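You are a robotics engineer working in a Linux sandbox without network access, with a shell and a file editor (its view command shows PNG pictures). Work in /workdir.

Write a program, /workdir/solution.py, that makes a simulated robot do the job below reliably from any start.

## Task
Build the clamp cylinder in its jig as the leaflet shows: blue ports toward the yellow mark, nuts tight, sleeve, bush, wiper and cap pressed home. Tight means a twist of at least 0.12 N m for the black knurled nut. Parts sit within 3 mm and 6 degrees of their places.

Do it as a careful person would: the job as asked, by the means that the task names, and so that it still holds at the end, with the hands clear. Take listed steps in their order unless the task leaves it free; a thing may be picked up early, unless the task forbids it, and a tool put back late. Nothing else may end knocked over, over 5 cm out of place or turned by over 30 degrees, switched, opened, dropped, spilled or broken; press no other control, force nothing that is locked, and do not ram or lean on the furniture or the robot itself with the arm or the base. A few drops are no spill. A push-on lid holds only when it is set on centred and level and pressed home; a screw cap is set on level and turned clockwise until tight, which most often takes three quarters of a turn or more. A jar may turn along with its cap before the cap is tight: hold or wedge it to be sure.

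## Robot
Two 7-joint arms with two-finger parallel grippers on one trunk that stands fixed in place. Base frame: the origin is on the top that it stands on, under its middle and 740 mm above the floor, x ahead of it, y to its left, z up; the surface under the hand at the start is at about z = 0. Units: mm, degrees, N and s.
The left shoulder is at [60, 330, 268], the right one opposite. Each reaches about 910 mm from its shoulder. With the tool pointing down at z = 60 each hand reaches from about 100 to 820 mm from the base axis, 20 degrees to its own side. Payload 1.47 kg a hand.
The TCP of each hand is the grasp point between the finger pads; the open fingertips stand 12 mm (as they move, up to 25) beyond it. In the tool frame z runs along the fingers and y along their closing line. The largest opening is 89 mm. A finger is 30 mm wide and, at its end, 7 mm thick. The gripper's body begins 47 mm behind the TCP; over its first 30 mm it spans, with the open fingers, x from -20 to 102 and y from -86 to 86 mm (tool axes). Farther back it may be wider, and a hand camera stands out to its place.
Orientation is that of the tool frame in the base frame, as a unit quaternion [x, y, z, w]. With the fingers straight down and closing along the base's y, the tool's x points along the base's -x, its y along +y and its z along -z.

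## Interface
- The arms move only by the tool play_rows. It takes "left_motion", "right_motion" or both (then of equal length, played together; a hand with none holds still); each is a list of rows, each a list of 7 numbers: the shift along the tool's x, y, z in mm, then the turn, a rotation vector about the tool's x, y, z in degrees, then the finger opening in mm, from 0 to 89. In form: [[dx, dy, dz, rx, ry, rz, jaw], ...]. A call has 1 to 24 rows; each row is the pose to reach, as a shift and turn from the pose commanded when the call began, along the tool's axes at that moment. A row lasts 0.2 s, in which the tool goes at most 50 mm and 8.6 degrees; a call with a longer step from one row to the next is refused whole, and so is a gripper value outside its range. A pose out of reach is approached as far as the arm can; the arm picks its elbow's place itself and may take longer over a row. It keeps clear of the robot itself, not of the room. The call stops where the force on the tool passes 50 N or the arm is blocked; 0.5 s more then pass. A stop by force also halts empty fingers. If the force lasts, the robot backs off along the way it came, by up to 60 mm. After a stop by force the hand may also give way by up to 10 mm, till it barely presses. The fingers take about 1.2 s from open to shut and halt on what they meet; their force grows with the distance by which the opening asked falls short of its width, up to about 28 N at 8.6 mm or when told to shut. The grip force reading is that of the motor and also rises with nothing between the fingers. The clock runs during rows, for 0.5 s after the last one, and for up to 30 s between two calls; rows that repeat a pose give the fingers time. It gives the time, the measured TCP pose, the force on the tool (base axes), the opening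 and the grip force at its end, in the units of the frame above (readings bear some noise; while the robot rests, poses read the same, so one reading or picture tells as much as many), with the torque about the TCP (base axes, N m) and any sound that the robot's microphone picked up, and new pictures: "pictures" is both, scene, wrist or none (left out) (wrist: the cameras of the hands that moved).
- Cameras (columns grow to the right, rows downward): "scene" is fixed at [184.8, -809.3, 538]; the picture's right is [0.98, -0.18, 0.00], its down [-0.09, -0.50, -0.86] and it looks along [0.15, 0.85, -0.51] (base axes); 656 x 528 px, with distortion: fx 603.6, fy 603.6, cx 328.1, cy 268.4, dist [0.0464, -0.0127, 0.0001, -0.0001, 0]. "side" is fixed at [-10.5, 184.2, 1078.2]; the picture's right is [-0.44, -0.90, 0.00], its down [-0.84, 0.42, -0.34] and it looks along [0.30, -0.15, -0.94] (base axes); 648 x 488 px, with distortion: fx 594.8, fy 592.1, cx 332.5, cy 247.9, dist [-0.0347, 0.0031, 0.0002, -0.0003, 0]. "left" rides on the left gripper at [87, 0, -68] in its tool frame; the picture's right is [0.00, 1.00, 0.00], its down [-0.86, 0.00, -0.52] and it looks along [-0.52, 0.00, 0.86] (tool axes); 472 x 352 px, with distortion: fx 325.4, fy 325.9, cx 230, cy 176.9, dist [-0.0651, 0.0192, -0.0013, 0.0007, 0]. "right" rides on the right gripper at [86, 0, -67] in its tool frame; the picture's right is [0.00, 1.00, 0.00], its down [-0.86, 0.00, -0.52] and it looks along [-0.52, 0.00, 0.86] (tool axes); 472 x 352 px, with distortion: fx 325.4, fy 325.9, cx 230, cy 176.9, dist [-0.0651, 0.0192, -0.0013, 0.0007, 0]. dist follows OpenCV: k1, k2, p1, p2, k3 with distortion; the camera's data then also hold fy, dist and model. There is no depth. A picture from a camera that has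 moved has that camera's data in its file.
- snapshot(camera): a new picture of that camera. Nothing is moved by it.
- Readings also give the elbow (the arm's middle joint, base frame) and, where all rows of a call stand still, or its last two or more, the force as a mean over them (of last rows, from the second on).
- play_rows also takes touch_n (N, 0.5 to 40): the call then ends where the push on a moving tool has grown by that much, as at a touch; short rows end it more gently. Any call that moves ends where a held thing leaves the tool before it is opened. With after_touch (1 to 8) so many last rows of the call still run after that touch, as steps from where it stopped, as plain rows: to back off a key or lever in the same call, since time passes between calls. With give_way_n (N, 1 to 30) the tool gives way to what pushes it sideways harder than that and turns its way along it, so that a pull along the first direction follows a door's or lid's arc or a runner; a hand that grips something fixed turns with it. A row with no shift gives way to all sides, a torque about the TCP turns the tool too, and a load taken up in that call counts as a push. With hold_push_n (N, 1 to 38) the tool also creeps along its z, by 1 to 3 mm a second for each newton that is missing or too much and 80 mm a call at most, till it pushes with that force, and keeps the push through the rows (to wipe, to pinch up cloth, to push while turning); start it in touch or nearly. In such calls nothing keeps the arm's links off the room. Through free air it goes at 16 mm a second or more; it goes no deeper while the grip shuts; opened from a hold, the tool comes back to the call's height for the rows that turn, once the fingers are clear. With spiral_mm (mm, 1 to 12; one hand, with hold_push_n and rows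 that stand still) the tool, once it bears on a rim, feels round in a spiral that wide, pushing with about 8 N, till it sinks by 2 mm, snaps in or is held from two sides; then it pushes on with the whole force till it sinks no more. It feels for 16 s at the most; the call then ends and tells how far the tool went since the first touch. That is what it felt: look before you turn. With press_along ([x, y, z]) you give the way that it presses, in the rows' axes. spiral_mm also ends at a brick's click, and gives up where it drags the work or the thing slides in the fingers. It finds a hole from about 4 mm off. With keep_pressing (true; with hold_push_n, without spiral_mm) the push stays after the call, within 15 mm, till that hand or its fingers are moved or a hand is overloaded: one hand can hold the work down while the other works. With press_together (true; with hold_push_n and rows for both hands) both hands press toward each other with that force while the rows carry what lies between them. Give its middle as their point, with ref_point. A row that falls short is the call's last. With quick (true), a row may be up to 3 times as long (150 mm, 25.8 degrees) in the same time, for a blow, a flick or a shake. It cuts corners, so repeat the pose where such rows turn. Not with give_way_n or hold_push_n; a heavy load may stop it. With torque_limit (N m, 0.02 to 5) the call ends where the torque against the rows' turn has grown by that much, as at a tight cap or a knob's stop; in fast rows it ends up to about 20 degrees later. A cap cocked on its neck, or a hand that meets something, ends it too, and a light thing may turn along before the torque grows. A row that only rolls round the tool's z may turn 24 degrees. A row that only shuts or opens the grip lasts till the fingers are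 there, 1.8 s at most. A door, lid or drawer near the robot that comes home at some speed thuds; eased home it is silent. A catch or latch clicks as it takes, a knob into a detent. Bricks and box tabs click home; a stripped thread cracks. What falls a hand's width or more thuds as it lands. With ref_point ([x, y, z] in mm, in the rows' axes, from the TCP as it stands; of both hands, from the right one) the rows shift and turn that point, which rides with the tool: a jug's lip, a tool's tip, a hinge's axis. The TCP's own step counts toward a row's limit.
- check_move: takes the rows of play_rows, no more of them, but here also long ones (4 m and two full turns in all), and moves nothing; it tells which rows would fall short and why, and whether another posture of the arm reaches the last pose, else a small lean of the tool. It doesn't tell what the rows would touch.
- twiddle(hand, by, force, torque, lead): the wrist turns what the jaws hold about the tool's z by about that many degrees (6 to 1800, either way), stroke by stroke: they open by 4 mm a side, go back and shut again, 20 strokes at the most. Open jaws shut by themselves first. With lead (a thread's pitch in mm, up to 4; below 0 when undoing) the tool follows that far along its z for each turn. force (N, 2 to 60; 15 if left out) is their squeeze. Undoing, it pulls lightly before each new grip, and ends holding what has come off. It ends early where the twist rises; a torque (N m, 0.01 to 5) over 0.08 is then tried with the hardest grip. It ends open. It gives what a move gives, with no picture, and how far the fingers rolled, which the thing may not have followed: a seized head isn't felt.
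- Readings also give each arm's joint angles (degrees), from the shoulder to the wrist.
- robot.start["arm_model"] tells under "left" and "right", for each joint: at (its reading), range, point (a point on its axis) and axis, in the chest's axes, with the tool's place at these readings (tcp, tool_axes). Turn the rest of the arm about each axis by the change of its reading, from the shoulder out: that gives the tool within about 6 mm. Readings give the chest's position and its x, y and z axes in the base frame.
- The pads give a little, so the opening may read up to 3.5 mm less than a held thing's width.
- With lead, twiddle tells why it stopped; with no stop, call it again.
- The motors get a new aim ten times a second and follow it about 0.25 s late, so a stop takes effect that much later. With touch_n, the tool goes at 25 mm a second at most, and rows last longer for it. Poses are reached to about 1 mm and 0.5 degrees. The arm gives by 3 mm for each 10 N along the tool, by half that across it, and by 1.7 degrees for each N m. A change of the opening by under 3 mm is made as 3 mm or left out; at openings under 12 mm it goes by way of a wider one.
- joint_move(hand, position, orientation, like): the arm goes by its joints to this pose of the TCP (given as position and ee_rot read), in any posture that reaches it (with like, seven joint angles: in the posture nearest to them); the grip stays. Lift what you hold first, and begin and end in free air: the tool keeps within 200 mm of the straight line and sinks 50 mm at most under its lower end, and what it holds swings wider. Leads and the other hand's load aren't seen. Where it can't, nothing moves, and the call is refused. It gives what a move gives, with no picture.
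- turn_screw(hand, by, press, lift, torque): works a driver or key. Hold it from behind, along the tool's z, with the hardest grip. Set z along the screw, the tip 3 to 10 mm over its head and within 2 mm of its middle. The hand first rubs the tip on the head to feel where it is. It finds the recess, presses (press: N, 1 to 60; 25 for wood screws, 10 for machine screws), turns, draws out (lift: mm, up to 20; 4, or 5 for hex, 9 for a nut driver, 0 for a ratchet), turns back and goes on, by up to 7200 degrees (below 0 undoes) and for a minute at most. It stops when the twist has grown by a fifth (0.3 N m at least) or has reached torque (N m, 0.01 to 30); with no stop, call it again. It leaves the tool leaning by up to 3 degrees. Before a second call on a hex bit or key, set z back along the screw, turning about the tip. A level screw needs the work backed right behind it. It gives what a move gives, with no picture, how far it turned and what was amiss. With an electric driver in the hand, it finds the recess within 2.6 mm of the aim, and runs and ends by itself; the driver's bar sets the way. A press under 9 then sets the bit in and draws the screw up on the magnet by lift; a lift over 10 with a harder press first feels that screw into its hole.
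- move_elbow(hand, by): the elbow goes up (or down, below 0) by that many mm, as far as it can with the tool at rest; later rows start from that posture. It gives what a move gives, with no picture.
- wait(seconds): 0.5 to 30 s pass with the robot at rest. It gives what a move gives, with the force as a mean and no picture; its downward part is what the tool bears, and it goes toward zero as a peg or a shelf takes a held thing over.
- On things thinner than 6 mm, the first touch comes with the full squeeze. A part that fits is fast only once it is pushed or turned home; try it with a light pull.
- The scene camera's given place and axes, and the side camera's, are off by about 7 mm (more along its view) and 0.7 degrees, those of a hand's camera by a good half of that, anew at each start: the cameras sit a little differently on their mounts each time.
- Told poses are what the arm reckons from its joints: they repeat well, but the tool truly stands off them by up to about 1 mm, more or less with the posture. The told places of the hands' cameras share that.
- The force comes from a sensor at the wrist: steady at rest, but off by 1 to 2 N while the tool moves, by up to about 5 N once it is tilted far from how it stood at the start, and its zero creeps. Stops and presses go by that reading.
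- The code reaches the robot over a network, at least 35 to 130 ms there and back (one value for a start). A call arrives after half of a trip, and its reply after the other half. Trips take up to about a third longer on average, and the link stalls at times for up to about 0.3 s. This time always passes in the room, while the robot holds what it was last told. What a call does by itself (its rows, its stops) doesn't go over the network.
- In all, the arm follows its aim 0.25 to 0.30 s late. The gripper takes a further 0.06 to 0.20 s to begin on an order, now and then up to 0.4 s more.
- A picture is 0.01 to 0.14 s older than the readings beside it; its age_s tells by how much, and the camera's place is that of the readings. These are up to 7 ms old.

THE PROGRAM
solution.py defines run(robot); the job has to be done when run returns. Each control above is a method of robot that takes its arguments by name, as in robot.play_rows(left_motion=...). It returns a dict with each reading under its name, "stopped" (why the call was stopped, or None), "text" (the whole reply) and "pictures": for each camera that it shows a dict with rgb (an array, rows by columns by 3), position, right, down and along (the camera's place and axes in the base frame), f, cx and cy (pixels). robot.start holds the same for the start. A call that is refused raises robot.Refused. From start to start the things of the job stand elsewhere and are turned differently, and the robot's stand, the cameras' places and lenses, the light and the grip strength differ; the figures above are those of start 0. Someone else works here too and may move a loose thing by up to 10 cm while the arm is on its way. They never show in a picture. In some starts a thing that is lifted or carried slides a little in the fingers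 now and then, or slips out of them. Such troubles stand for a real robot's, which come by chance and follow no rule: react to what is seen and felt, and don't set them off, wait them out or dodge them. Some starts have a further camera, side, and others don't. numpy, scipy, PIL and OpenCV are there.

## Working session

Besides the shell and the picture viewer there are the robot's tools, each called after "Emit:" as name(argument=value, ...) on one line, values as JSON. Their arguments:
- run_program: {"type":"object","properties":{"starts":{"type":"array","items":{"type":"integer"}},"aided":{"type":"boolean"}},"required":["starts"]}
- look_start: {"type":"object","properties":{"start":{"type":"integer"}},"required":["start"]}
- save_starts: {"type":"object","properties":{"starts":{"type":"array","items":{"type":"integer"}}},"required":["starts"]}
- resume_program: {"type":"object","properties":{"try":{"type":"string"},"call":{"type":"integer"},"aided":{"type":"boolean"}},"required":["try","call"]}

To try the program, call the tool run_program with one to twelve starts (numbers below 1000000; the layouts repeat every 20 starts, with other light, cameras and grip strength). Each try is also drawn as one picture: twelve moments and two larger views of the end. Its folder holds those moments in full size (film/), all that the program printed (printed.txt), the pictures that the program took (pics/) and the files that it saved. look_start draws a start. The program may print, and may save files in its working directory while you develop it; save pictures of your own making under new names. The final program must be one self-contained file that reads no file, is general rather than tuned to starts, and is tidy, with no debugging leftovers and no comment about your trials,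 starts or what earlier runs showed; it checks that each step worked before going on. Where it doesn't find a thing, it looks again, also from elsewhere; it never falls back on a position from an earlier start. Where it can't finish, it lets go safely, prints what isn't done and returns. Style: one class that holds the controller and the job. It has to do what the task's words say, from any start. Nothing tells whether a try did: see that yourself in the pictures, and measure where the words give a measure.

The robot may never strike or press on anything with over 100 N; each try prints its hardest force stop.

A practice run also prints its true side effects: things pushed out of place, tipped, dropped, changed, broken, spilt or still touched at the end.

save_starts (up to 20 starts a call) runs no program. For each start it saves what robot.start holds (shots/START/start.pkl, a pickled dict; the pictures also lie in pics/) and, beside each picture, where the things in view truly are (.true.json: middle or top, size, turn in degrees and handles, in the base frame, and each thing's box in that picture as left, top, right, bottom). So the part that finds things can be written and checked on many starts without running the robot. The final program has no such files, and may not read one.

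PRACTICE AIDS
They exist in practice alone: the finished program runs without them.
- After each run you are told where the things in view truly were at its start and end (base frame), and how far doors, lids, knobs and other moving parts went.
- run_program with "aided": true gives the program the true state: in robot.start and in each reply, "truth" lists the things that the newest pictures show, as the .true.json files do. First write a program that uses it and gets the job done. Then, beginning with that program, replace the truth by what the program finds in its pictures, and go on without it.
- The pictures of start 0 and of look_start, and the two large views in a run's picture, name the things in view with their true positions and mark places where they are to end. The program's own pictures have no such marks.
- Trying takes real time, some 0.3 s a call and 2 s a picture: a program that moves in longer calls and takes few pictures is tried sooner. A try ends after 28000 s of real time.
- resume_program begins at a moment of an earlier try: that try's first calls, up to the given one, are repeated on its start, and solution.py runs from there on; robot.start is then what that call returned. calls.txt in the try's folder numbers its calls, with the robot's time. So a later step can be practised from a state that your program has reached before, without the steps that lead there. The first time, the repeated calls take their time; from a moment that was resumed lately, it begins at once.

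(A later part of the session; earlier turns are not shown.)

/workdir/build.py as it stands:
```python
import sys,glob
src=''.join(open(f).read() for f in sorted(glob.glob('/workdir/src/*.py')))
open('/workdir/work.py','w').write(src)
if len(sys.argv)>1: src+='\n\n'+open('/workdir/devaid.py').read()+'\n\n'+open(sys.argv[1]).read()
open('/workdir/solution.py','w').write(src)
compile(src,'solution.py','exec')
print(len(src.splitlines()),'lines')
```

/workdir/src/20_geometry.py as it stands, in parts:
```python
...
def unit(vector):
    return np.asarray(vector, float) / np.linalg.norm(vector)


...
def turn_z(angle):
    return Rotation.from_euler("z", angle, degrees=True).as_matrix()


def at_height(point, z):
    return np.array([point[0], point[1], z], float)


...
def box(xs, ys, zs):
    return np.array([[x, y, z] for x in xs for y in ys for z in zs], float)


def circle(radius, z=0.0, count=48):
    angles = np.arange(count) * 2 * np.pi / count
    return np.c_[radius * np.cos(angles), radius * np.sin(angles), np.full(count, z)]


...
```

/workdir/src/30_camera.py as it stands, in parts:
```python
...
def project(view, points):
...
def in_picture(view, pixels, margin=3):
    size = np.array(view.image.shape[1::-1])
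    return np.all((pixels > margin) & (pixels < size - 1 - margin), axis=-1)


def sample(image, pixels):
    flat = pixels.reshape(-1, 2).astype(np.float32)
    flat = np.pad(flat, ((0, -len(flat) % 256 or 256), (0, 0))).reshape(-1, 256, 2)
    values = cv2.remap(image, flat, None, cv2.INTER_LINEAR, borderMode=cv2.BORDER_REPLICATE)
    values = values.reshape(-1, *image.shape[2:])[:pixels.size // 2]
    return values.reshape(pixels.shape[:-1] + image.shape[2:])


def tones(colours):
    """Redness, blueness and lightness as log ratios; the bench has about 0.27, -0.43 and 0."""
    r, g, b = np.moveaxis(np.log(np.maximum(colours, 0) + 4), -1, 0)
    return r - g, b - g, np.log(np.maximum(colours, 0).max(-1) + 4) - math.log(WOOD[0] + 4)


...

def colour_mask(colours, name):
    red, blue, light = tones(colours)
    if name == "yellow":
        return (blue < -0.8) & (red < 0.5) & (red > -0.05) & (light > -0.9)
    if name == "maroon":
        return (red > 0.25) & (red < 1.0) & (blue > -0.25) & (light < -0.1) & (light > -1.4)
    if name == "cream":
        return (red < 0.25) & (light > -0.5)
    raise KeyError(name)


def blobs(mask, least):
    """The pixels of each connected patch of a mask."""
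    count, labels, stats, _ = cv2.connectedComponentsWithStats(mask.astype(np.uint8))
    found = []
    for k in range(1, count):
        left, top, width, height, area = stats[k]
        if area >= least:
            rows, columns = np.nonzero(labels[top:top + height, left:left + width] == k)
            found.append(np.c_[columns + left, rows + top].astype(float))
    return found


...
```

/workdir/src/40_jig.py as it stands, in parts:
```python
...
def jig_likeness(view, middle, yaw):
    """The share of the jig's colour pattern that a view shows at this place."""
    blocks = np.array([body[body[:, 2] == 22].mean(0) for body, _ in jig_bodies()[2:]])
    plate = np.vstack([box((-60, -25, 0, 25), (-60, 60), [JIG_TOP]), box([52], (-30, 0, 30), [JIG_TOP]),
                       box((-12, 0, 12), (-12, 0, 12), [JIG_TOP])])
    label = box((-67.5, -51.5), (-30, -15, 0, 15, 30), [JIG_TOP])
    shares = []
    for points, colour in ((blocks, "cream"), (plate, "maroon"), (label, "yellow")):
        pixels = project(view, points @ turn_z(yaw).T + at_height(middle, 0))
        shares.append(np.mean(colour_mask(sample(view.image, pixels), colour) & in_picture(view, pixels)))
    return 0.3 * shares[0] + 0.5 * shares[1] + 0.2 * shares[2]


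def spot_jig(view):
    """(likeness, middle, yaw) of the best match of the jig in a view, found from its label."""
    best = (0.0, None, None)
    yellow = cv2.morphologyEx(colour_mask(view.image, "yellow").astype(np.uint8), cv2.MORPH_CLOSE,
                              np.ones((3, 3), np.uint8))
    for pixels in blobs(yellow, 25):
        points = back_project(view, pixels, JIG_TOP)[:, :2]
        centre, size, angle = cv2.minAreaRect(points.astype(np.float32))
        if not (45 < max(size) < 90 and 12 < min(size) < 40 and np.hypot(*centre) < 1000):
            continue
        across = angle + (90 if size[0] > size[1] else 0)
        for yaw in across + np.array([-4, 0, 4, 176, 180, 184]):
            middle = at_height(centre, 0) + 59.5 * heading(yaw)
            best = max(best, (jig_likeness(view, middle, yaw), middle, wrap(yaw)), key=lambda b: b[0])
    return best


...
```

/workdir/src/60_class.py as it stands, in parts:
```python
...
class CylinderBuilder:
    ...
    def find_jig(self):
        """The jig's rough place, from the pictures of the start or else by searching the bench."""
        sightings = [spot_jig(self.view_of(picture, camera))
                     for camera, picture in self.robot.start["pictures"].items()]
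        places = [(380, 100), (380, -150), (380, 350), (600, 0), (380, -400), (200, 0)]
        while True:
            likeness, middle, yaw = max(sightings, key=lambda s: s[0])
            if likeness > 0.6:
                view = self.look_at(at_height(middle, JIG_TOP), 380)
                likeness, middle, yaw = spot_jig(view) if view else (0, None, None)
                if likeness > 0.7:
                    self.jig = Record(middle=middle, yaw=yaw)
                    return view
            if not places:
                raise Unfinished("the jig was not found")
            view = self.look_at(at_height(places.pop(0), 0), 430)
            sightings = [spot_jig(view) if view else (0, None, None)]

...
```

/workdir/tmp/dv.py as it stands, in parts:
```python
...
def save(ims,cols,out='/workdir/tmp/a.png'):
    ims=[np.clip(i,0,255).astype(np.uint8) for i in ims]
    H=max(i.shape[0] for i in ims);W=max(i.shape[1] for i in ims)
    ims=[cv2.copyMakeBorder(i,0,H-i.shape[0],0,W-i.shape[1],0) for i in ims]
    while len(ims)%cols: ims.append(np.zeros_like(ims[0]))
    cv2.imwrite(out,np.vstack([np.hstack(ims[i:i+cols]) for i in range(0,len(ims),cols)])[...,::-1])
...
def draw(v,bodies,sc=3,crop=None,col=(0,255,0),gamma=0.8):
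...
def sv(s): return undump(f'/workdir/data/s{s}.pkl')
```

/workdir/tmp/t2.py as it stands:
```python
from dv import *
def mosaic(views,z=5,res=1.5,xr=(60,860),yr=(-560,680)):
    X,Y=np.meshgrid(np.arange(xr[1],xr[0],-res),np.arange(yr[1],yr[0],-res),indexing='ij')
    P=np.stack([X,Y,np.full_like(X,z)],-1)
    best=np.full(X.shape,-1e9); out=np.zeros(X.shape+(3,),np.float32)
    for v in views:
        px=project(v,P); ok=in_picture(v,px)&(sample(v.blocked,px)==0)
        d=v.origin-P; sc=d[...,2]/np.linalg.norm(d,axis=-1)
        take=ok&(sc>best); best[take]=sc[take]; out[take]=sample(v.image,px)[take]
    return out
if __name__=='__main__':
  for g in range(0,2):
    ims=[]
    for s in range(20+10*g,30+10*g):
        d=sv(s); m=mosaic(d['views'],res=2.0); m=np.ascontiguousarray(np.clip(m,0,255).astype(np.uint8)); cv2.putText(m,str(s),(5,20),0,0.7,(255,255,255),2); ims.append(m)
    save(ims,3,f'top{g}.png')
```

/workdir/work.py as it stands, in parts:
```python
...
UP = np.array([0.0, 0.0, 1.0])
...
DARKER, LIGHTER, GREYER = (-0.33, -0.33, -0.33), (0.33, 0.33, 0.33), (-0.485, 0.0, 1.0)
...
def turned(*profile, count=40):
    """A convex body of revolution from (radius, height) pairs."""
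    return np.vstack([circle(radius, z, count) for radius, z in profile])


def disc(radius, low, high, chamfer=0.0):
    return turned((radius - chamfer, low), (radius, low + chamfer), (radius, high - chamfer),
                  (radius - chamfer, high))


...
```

View /workdir/tmp/a.png

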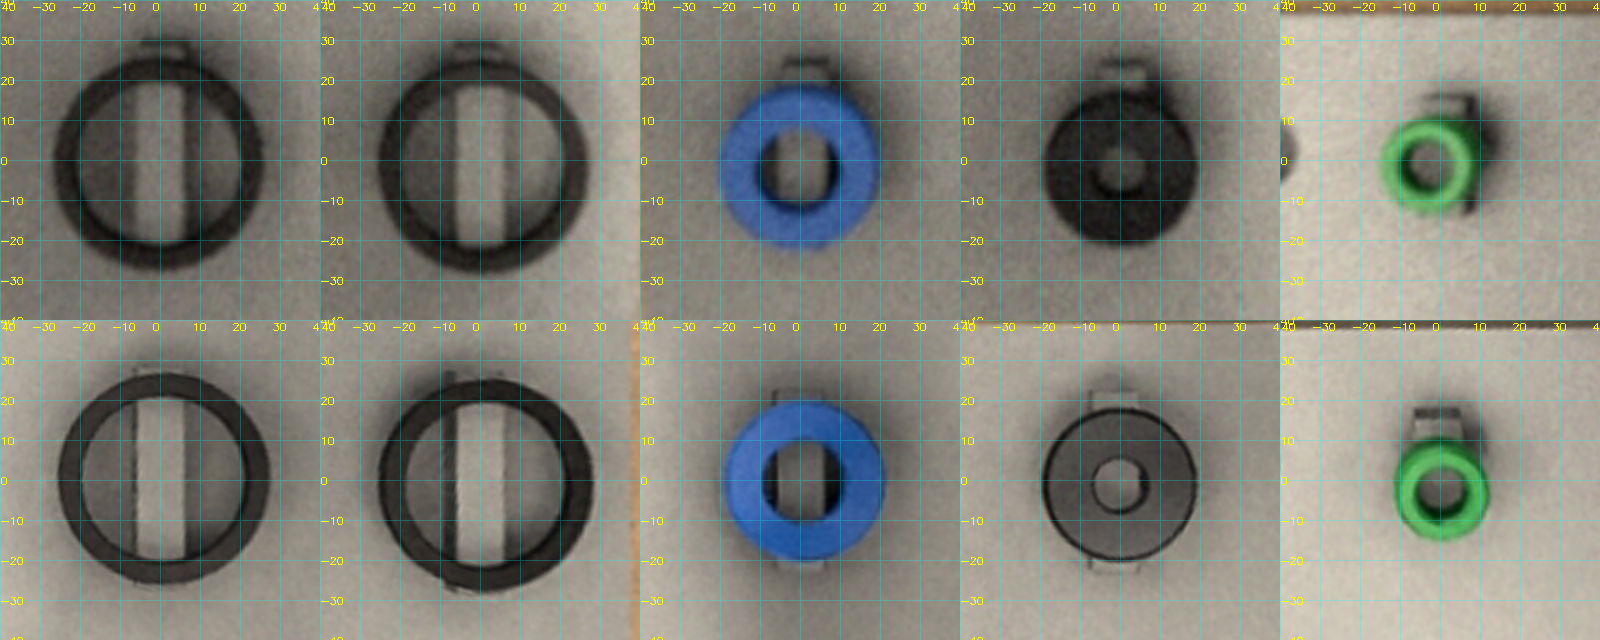

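View /workdir/tmp/b.png

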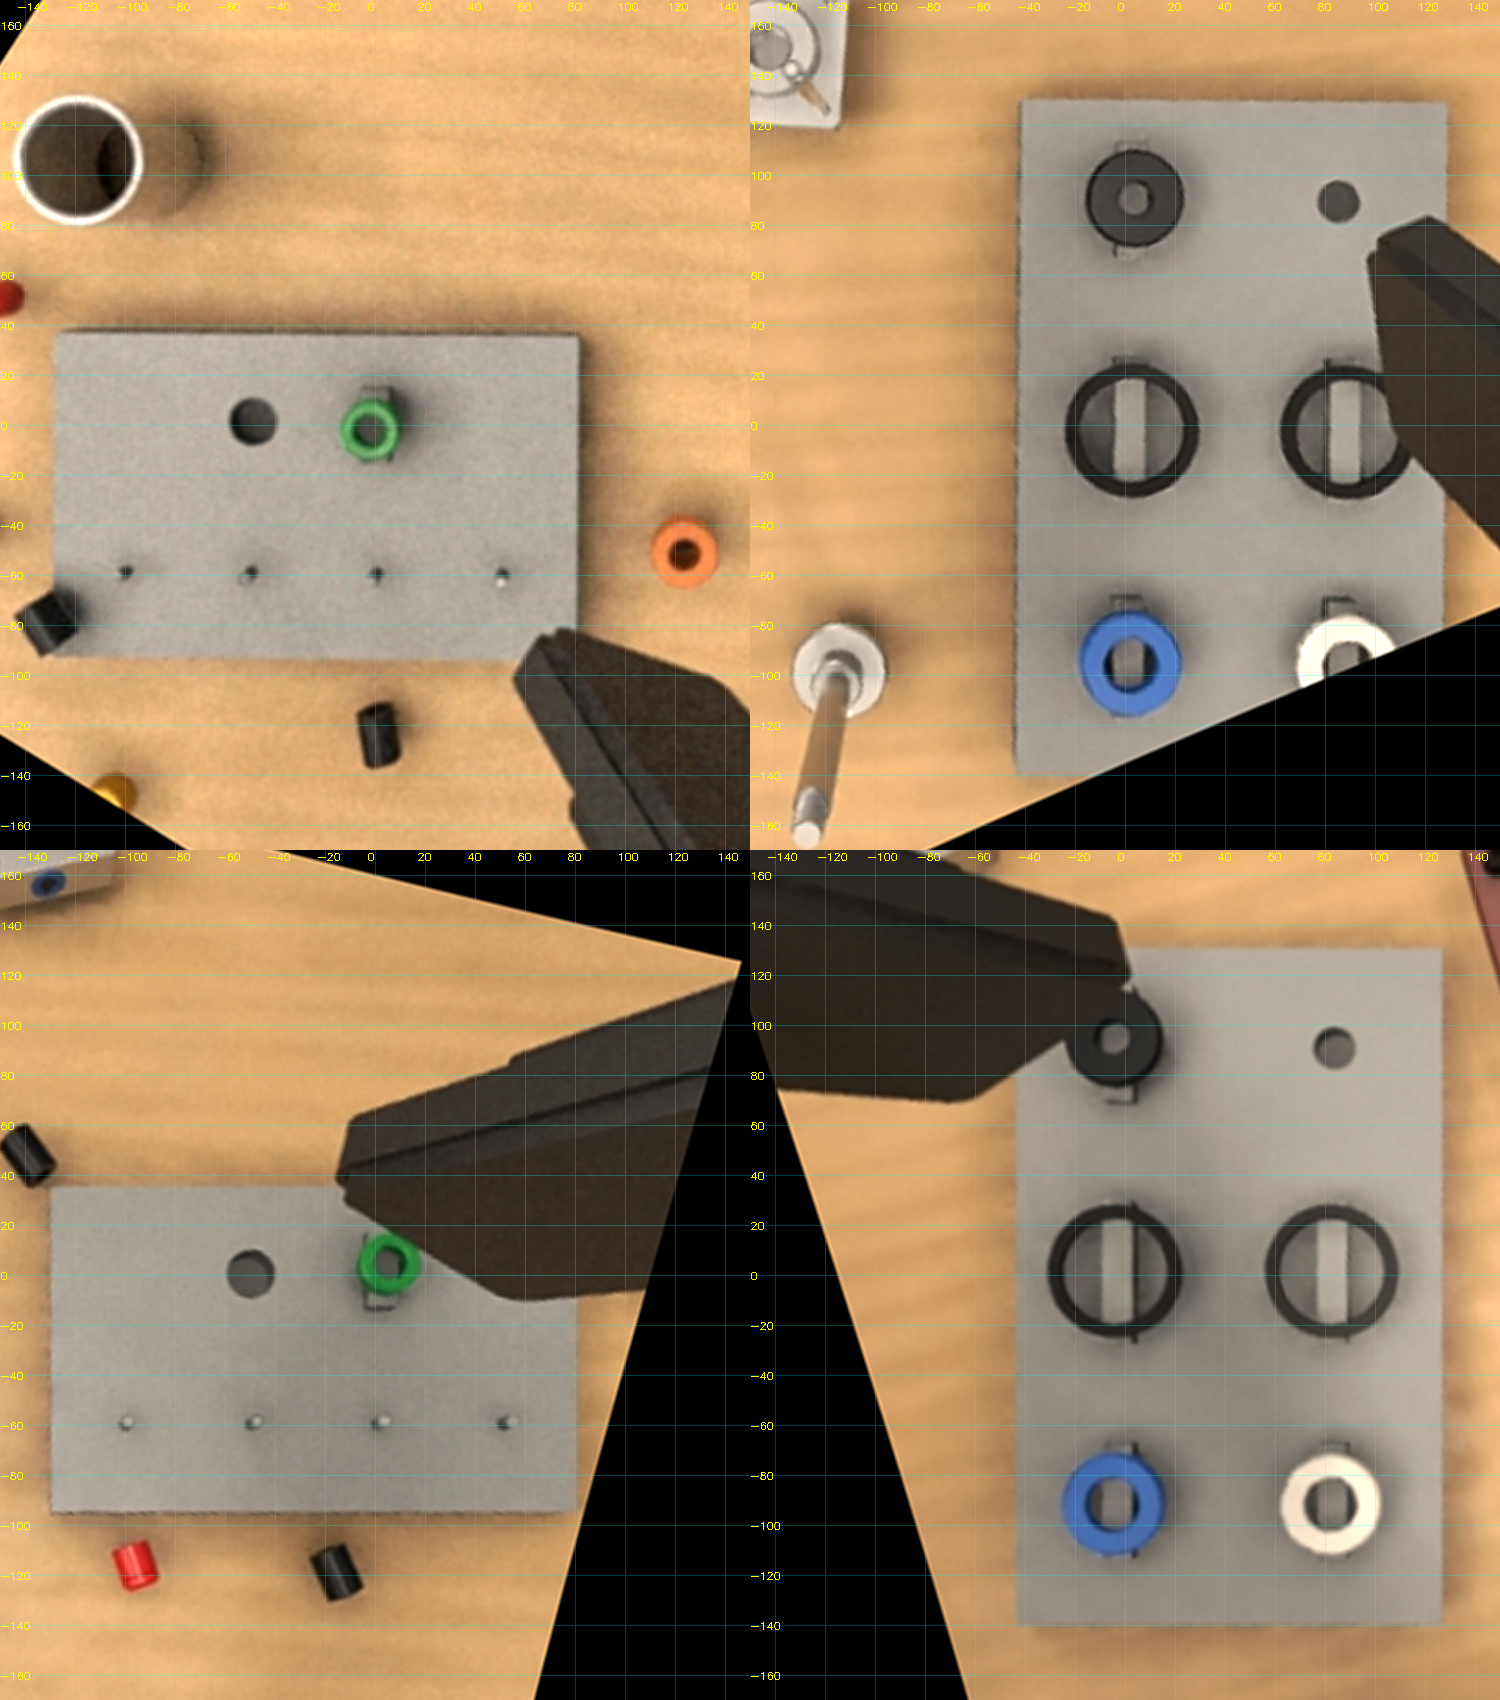

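```bash
cd /workdir
python3 - <<'E'
import re
p='/workdir/src/30_camera.py'; s=open(p).read()
a=s.index('def colour_mask'); b=s.index('def blobs')
s=s[:a]+'''def ramp(value, start, end):
    return np.clip((value - start) / (end - start), 0, 1)


def likeness(colours, name):
    """How well colours fit a colour's name, from 0 to 1."""
    red, blue, light = tones(colours)
    neutral = ramp(blue - red, -0.48, -0.28) * ramp(blue - red, 0.3, 0.12) * ramp(red, -0.2, -0.1)
    return {
        "wood": lambda: ramp(blue - red, -0.35, -0.48) * ramp(red, 0.45, 0.36) * ramp(blue, -0.62, -0.5),
        "grey": lambda: neutral * ramp(light, -1.05, -0.8),
        "white": lambda: neutral * ramp(light, -0.25, 0),
        "dark": lambda: ramp(light, -0.7, -1.05) * ramp(np.abs(red) + np.abs(blue), 0.55, 0.35),
        "shadow": lambda: ramp(light, -0.45, -0.9),
        "blue": lambda: ramp(blue, 0.05, 0.25) * ramp(red, 0.1, -0.1),
        "green": lambda: ramp(red, -0.1, -0.3) * ramp(blue, 0, -0.2),
        "brass": lambda: ramp(blue, -0.5, -0.7) * ramp(red, 0.48, 0.36),
        "bronze": lambda: ramp(red, 0.33, 0.48) * ramp(blue, -0.22, -0.36),
        "red": lambda: ramp(red, 0.6, 0.85) * ramp(blue, -0.4, -0.28),
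        "yellow": lambda: ramp(blue, -0.7, -0.9) * ramp(np.abs(red - 0.22), 0.33, 0.23) * (light > -0.9),
        "maroon": lambda: ramp(np.abs(red - 0.62), 0.42, 0.32) * (blue > -0.25) * (np.abs(light + 0.75) < 0.65),
        "cream": lambda: ramp(red, 0.3, 0.2) * ramp(light, -0.6, -0.4),
    }[name]().astype(np.float32)


'''+s[b:]
open(p,'w').write(s)
p='/workdir/src/40_jig.py'; s=open(p).read()
s=s.replace('np.mean(colour_mask(sample(view.image, pixels), colour) & in_picture(view, pixels))','np.mean(likeness(sample(view.image, pixels), colour) * in_picture(view, pixels))')
s=s.replace('''    yellow = cv2.morphologyEx(colour_mask(view.image, "yellow").astype(np.uint8), cv2.MORPH_CLOSE,
                              np.ones((3, 3), np.uint8))
    for pixels in blobs(yellow, 25):''','''    yellow = cv2.morphologyEx(likeness(view.image, "yellow"), cv2.MORPH_CLOSE, np.ones((3, 3), np.uint8))
    for pixels in blobs(yellow > 0.5, 25):''')
open(p,'w').write(s)
p='/workdir/src/60_class.py'; s=open(p).read()
s=s.replace('likeness','score')
open(p,'w').write(s)
E
cat > src/45_parts.py <<'E'
# ---------------------------------------------------------------- what the things look like
#
# A kind of thing has its origin in its middle and its z along its axis, upward as it is built in.
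#   bodies:  (convex corners, contrast) whose outlines show from any side
#   faces:   the same for those that show only while it stands upright
#   pattern: (colour, height, area, weight) layers that it shows from above, for each way to lie

def annulus(inner, outer):
    return lambda x, y: (np.hypot(x, y) >= inner) & (np.hypot(x, y) <= outer)


def border(half_x, half_y, inner, outer, x0=0.0):
    """The band between two distances from a rectangle's edge; negative ones lie inside it."""
    def area(x, y):
        out = np.maximum(np.abs(x - x0) - half_x, np.abs(y) - half_y)
        return (out >= inner) & (out <= outer)
    return area


def square(z, half=29.0, chamfer=3.0):
    return np.vstack([box((-half, half), (chamfer - half, half - chamfer), [z]),
                      box((chamfer - half, half - chamfer), (-half, half), [z])])


def make_kind(height, radius, bodies, faces, patterns, count=1, period=0, **more):
    def centred(shapes):
        return [(corners - UP * height / 2, contrast) for corners, contrast in shapes]
    return Record(height=height, radius=radius, bodies=centred(bodies), faces=centred(faces),
                  patterns=patterns, count=count, period=period, **more)


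def ring_kind(colour, contrast, radius, bore, height, count=1):
    pattern = [(colour, height, annulus(bore + 0.5, radius - 0.5), 1),
               (colour, height, annulus(radius + 3, radius + 7), -1),
               (colour, height, annulus(0, max(bore - 3, 2)), -0.4)]
    return make_kind(height, radius, [(disc(radius, 0, height, 0.5), contrast)], [], {"upright": pattern}, count,
                     on_bar=True)


def plug_kind(colour, contrast, profile, bore, count=1):
    radius, height = max(r for r, _ in profile), profile[-1][1]
    pattern = [(colour, 0.7 * height, annulus(bore, radius), 1),
               (colour, 0.7 * height, annulus(radius + 6, radius + 10), -1)]
    faces = [(circle(bore, height), DARKER)] if bore else []
    return make_kind(height, radius, [(turned(*profile), contrast)], faces,
                     {"upright": pattern, "lying": pattern}, count, on_bar=False)


TIE_RODS = box((-22, 22), (-22, 22), [0])
PARTS = {
    "end cover": make_kind(
        117, 39, [], [(square(20), GREYER), (circle(20, 28), None), (circle(8, 28), DARKER)]
        + [(circle(2.7, 117, 12) + corner, GREYER) for corner in TIE_RODS],
        {"upright": [("grey", 20, border(29, 29, -8, -2), 0.5), ("grey", 28, annulus(10, 19), 0.5),
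                     ("grey", 20, border(29, 29, 4, 10), -0.8)]}, period=90, on_bar=False),
    "rod cover": make_kind(
        27, 39, [], [(square(27), GREYER), (circle(9.5, 27), DARKER)]
        + [(circle(3.7, 27, 16) + corner, DARKER) for corner in TIE_RODS],
        {"upright": [("grey", 27, border(29, 29, -16, -2), 1), ("grey", 27, border(29, 29, 4, 10), -0.8)]},
        period=90, on_bar=False),
    "barrel": make_kind(
        56, 23.5, [], [(circle(23.5, 56), GREYER), (circle(20.5, 56), DARKER)],
        {"upright": [("grey", 56, annulus(20.5, 23.5), 1.2), ("grey", 56, annulus(27, 31), -0.6),
                     ("grey", 56, annulus(0, 17), -0.6)]}, on_bar=False),
    "piston rod": make_kind(
        127, 19.5, [(turned((19.5, 13), (19.5, 17)), GREYER), (turned((5, 116), (5, 126), (4, 127)), None),
                    (turned((6, 35), (6, 113)), None)], [],
        {"upright": [("grey", 17, annulus(12, 18.5), 0.7), ("grey", 127, annulus(0, 4), 0.5),
                     ("grey", 17, annulus(23, 28), -0.7), ("grey", 127, annulus(11, 16), -0.3)],
         "lying": [("grey", 17, border(50, 3, -9, 0, 10), 0.8), ("grey", 26, border(3, 14, -9, 0, -47), 0.4),
                   ("grey", 15, border(56, 6, 4, 10, 7), -0.8)]}, on_bar=False),
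    "gasket": ring_kind("dark", DARKER, 26, 20.5, 4, count=2),
    "piston plate": ring_kind("dark", DARKER, 19, 6.5, 6),
    "blue seal": ring_kind("blue", (-0.7, 0, 0.7), 19.5, 10.5, 6),
    "white ring": ring_kind("white", (0, 0.3, 0.7), 19.5, 10.5, 6),
    "wiper": ring_kind("green", (-0.6, 1, -0.4), 11.5, 6, 8),
    "sleeve": plug_kind("brass", (0.1, 0.2, -1), [(9.5, 0), (10, 1), (10, 13), (9.5, 14)], 6.5),
    "bush": plug_kind("bronze", (0.8, -0.8, -0.2), [(9, 0), (13, 12), (13, 23)], 6.5),
    "cap": plug_kind("red", (0.5, -1, 0.3), [(8, 0), (8, 17), (7, 18)], 0),
    "nut": plug_kind("dark", DARKER, [(7.5, 0), (8, 0.5), (8, 19.5), (7.5, 20)], 0, count=4),
}


# ---------------------------------------------------------------- finding things

class Plan:
    """The pictures of several views laid over one another on level planes, as seen from above."""

    def __init__(self, views, low, high, cell):
        self.views, self.low, self.cell = views, np.array(low, float), cell
        self.size = 4 * np.ceil((np.array(high) - low) / (4 * cell)).astype(int)
        self.points = box(*(start + cell * np.arange(n) for start, n in zip(low, self.size)), [0])
        self.points = self.points.reshape(*self.size, 3)
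        self.colours, self.layers = {}, {}

    def layer(self, colour, z):
        """How much each cell of the plane at height z shows of a colour; 0 where no view covers it."""
        if (colour, z) not in self.layers:
            coarse = self.points[::4, ::4] + [1.5 * self.cell, 1.5 * self.cell, z]
            total, weights = np.zeros((2, *self.size), np.float32)
            for k, view in enumerate(self.views):
                if (colour, k) not in self.colours:
                    free = (view.blocked == 0).astype(np.float32)
                    shade = likeness(cv2.GaussianBlur(view.image, (3, 3), 0.6), colour)
                    self.colours[colour, k] = np.dstack([shade * free, free])
                rays = unit_rows(view.origin - coarse)
                nearness = (rays[..., 2] ** 3 * 300 / (view.origin[2] - z)) ** 2
                pixels = np.dstack([project(view, coarse), nearness]).astype(np.float32)
                pixels = cv2.resize(pixels, None, fx=4, fy=4)
                seen = cv2.remap(self.colours[colour, k], pixels[..., :2].copy(), None, cv2.INTER_LINEAR)
                total += seen[..., 0] * pixels[..., 2]
                weights += seen[..., 1] * pixels[..., 2]
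            self.layers[colour, z] = total / np.maximum(weights, 1e-3)
        return self.layers[colour, z]

    def scores(self, pattern, yaw, reach, ground):
        """How well a pattern fits at each cell, lying on ground of that height."""
        steps = self.cell * np.arange(-math.ceil(reach / self.cell), math.ceil(reach / self.cell) + 1)
        fine = (steps[:, None] + self.cell * np.array([-1, 0, 1]) / 3).ravel()
        x, y, _ = (box(fine, fine, [0]) @ turn_z(yaw)).T
        total = 0
        for colour, z, area, weight in pattern:
            kernel = area(x, y).reshape(len(steps), 3, len(steps), 3).mean((1, 3)).astype(np.float32)
            total = total + cv2.filter2D(self.layer(colour, z + ground), -1, kernel * weight / kernel.sum(),
                                         borderType=cv2.BORDER_CONSTANT)
        return total

    def peaks(self, pattern, yaws, reach, count, least, ground=0.0, allowed=True):
        """(score, point on the ground, yaw) of the places that fit a pattern best."""
        ground = np.broadcast_to(ground, self.size)
        best, best_yaw = np.zeros((2, *self.size))
        for yaw in yaws:
            for level in np.unique(ground):
                scores = self.scores(pattern, yaw, reach, level) * (ground == level) * allowed
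                best_yaw[scores > best] = yaw
                best = np.maximum(best, scores)
        found = []
        while len(found) < count and best.max() > least:
            cell = np.unravel_index(best.argmax(), best.shape)
            found.append((best[cell], at_height(self.points[cell], ground[cell]), best_yaw[cell]))
            best[np.linalg.norm(self.points - self.points[cell], axis=2) < 0.6 * reach] = 0
        return found
E
cat >> src/20_geometry.py <<'E'
E
python3 - <<'E'
p='/workdir/src/20_geometry.py'; s=open(p).read()
s=s.replace('''    return np.asarray(vector, float) / np.linalg.norm(vector)''','''    return np.asarray(vector, float) / np.linalg.norm(vector, axis=-1, keepdims=True)''')
open(p,'w').write(s)
p='/workdir/src/45_parts.py'; s=open(p).read()
s=s.replace('unit_rows','unit')
open(p,'w').write(s+'\n\n')
E
python3 build.py; cd tmp; cat > t7.py <<'E'
from t2 import *
import time
TR={'ring':(85,135),'small':(105,65)}
for s in range(20,40):
    d=sv(s); t0=time.time()
    plan=Plan(d['views'],(-100,-900),(1000,900),5.0)
    out=[]
    for n,(hx,hy) in TR.items():
        pat=[('grey',18,border(hx,hy,-20,-2),1),('grey',18,border(hx,hy,4,20),-1)]
        out.append([(round(sc,2),p[:2].round(),y) for sc,p,y in plan.peaks(pat,range(0,180,4),math.hypot(hx,hy)+30,2,0.2)])
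    pat=[('wood',0,border(8,205,-99,0,-14),0.7),('wood',0,border(8,205,-99,0,14),-1),('wood',0,lambda x,y:(abs(x-14)<8)&(abs(abs(y)-240)<25),0.3)]
    out.append([(round(sc,2),p[:2].round(),y) for sc,p,y in plan.peaks(pat,range(0,360,3),270,2,0.2)])
    print(s,round(time.time()-t0,1),d['jig'].middle[:2].round(),str(out).replace('np.float64','').replace('array','').replace(' ',''))
E
python3 t7.py
```

```text
825 lines
20 9.5 [350.  50.] [[((0.96),([360.,415.]),(80.0)),((0.47),([655.,185.]),(136.0))],[((0.97),([290.,-215.]),(92.0)),((0.59),([690.,-50.]),(0.0))],[((0.9),([585.,95.]),(6.0)),((0.73),([185.,-545.]),(267.0))]]
21 9.7 [350. 200.] [[((0.96),([345.,425.]),(80.0)),((0.49),([-20.,255.]),(0.0))],[((0.95),([330.,-50.]),(92.0)),((0.57),([5.,330.]),(0.0))],[((0.92),([575.,135.]),(357.0)),((0.75),([270.,60.]),(357.0))]]
22 9.9 [ 400. -101.] [[((0.98),([410.,200.]),(84.0)),((0.5),([655.,-120.]),(0.0))],[((0.95),([340.,-365.]),(88.0)),((0.55),([380.,225.]),(176.0))],[((0.89),([575.,-195.]),(357.0)),((0.75),([470.,110.]),(84.0))]]
23 9.7 [250. 151.] [[((0.98),([255.,510.]),(76.0)),((0.53),([570.,75.]),(28.0))],[((0.98),([185.,-110.]),(92.0)),((0.65),([0.,-385.]),(168.0))],[((0.92),([470.,135.]),(12.0)),((0.76),([615.,540.]),(48.0))]]
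24 9.6 [400.  -1.] [[((0.96),([280.,225.]),(68.0)),((0.52),([730.,-65.]),(4.0))],[((0.95),([235.,-255.]),(108.0)),((0.56),([255.,255.]),(160.0))],[((0.92),([650.,-35.]),(6.0)),((0.77),([245.,330.]),(249.0))]]
25 9.8 [400. 100.] [[((0.95),([285.,435.]),(76.0)),((0.41),([390.,-140.]),(156.0))],[((0.98),([395.,-175.]),(64.0)),((0.62),([730.,-80.]),(164.0))],[((0.93),([650.,90.]),(354.0)),((0.82),([475.,735.]),(90.0))]]
26 9.6 [350. 250.] [[((0.98),([315.,605.]),(104.0)),((0.57),([650.,300.]),(0.0))],[((0.96),([365.,-30.]),(88.0)),((0.56),([280.,620.]),(12.0))],[((0.93),([570.,215.]),(0.0)),((0.73),([600.,785.]),(27.0))]]
27 9.8 [400. 200.] [[((0.97),([380.,535.]),(96.0)),((0.42),([695.,390.]),(152.0))],[((0.97),([265.,-80.]),(88.0)),((0.56),([350.,555.]),(4.0))],[((0.93),([640.,250.]),(6.0)),((0.7),([620.,850.]),(90.0))]]
28 9.7 [350. 150.] [[((0.98),([245.,485.]),(92.0)),((0.57),([670.,90.]),(28.0))],[((0.95),([255.,-110.]),(80.0)),((0.56),([215.,505.]),(0.0))],[((0.91),([555.,140.]),(3.0)),((0.81),([580.,695.]),(30.0))]]
29 9.8 [350. 150.] [[((0.95),([400.,490.]),(76.0)),((0.5),([670.,35.]),(8.0))],[((0.96),([195.,-10.]),(68.0)),((0.55),([375.,520.]),(168.0))],[((0.9),([580.,100.]),(9.0)),((0.72),([165.,805.]),(90.0))]]
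30 10.4 [400.  -1.] [[((0.97),([460.,320.]),(92.0)),((0.44),([710.,160.]),(0.0))],[((0.95),([465.,-270.]),(84.0)),((0.63),([755.,-25.]),(92.0))],[((0.93),([630.,85.]),(0.0)),((0.68),([400.,405.]),(273.0))]]
31 10.0 [ 400. -100.] [[((0.98),([360.,245.]),(116.0)),((0.42),([350.,-340.]),(0.0))],[((0.96),([330.,-370.]),(92.0)),((0.55),([725.,60.]),(16.0))],[((0.92),([650.,-115.]),(12.0)),((0.83),([415.,-765.]),(273.0))]]
32 10.2 [ 400. -200.] [[((0.96),([260.,135.]),(112.0)),((0.46),([730.,-195.]),(168.0))],[((0.95),([340.,-465.]),(88.0)),((0.63),([755.,-140.]),(136.0))],[((0.92),([635.,-255.]),(348.0)),((0.69),([660.,-795.]),(345.0))]]
33 10.1 [400. 100.] [[((0.98),([315.,310.]),(72.0)),((0.56),([730.,30.]),(0.0))],[((0.96),([340.,-165.]),(92.0)),((0.57),([750.,0.]),(88.0))],[((0.89),([625.,120.]),(0.0)),((0.81),([460.,740.]),(90.0))]]
34 10.4 [300. 150.] [[((0.97),([310.,500.]),(116.0)),((0.49),([635.,40.]),(0.0))],[((0.97),([235.,-105.]),(92.0)),((0.56),([5.,325.]),(0.0))],[((0.91),([515.,140.]),(354.0)),((0.75),([530.,650.]),(42.0))]]
35 9.8 [400. 100.] [[((0.96),([415.,410.]),(68.0)),((0.53),([685.,280.]),(0.0))],[((0.96),([455.,-160.]),(100.0)),((0.58),([705.,345.]),(152.0))],[((0.9),([605.,200.]),(0.0)),((0.85),([455.,730.]),(84.0))]]
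36 9.0 [ 400. -100.] [[((0.96),([405.,235.]),(112.0)),((0.45),([735.,15.]),(104.0))],[((0.95),([370.,-390.]),(88.0)),((0.55),([375.,245.]),(20.0))],[((0.91),([605.,-125.]),(354.0)),((0.79),([395.,-775.]),(270.0))]]
37 9.9 [350. 199.] [[((0.94),([270.,550.]),(68.0)),((0.54),([650.,270.]),(8.0))],[((0.96),([290.,-65.]),(92.0)),((0.7),([15.,330.]),(0.0))],[((0.91),([585.,175.]),(9.0)),((0.82),([585.,740.]),(30.0))]]
38 10.2 [550.  50.] [[((0.97),([235.,-45.]),(160.0)),((0.52),([555.,345.]),(92.0))],[((0.99),([805.,-10.]),(168.0)),((0.55),([205.,-65.]),(68.0))],[((0.9),([635.,265.]),(90.0)),((0.7),([995.,-175.]),(3.0))]]
39 10.1 [400. 200.] [[((0.98),([280.,540.]),(100.0)),((0.52),([720.,325.]),(4.0))],[((0.96),([310.,-35.]),(92.0)),((0.56),([245.,555.]),(12.0))],[((0.92),([650.,240.]),(6.0)),((0.81),([630.,735.]),(30.0))]]
```

```bash
cd /workdir/tmp; cat > t8.py <<'E'
from t2 import *
ims=[]
for s,p,y in((22,(575,-195),357),(34,(515,140),354),(36,(605,-125),354)):
    d=sv(s); p=at_height(p,0)
    vs=sorted(d['views'],key=lambda v:-in_picture(v,project(v,p+box((0,60),np.arange(-210,211,30),[0])@turn_z(y).T)).sum())[:3]
    W=np.vstack([box([0],(-210,210),[0]),box([137],(-210,210),(0,270))])@turn_z(y).T+p
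    for v in vs: ims.append(draw(v,[(W,None)],sc=1))
    v=vs[0]; px=project(v,p+box(np.arange(4,40,3),np.arange(-200,200,5),[0])@turn_z(y).T); ok=in_picture(v,px)&(sample(v.blocked,px)==0)
    c=sample(v.image,px[ok]); print(np.percentile(np.array(tones(c)),(20,50,80),axis=1).T.ravel(), likeness(c,'grey').mean(),likeness(c,'wood').mean())
save(ims,3)
E
python3 t8.py
```

```text
[ 0.09  0.1   0.12 -0.19 -0.18 -0.17 -0.66 -0.19 -0.03] 0.8413219 0.0648879
[ 0.1   0.1   0.26 -0.21 -0.19 -0.17 -0.73 -0.12  0.09] 0.69355476 0.083552256
[ 0.1   0.11  0.12 -0.22 -0.2  -0.19 -0.51 -0.12  0.04] 0.7214808 0.13736701
```

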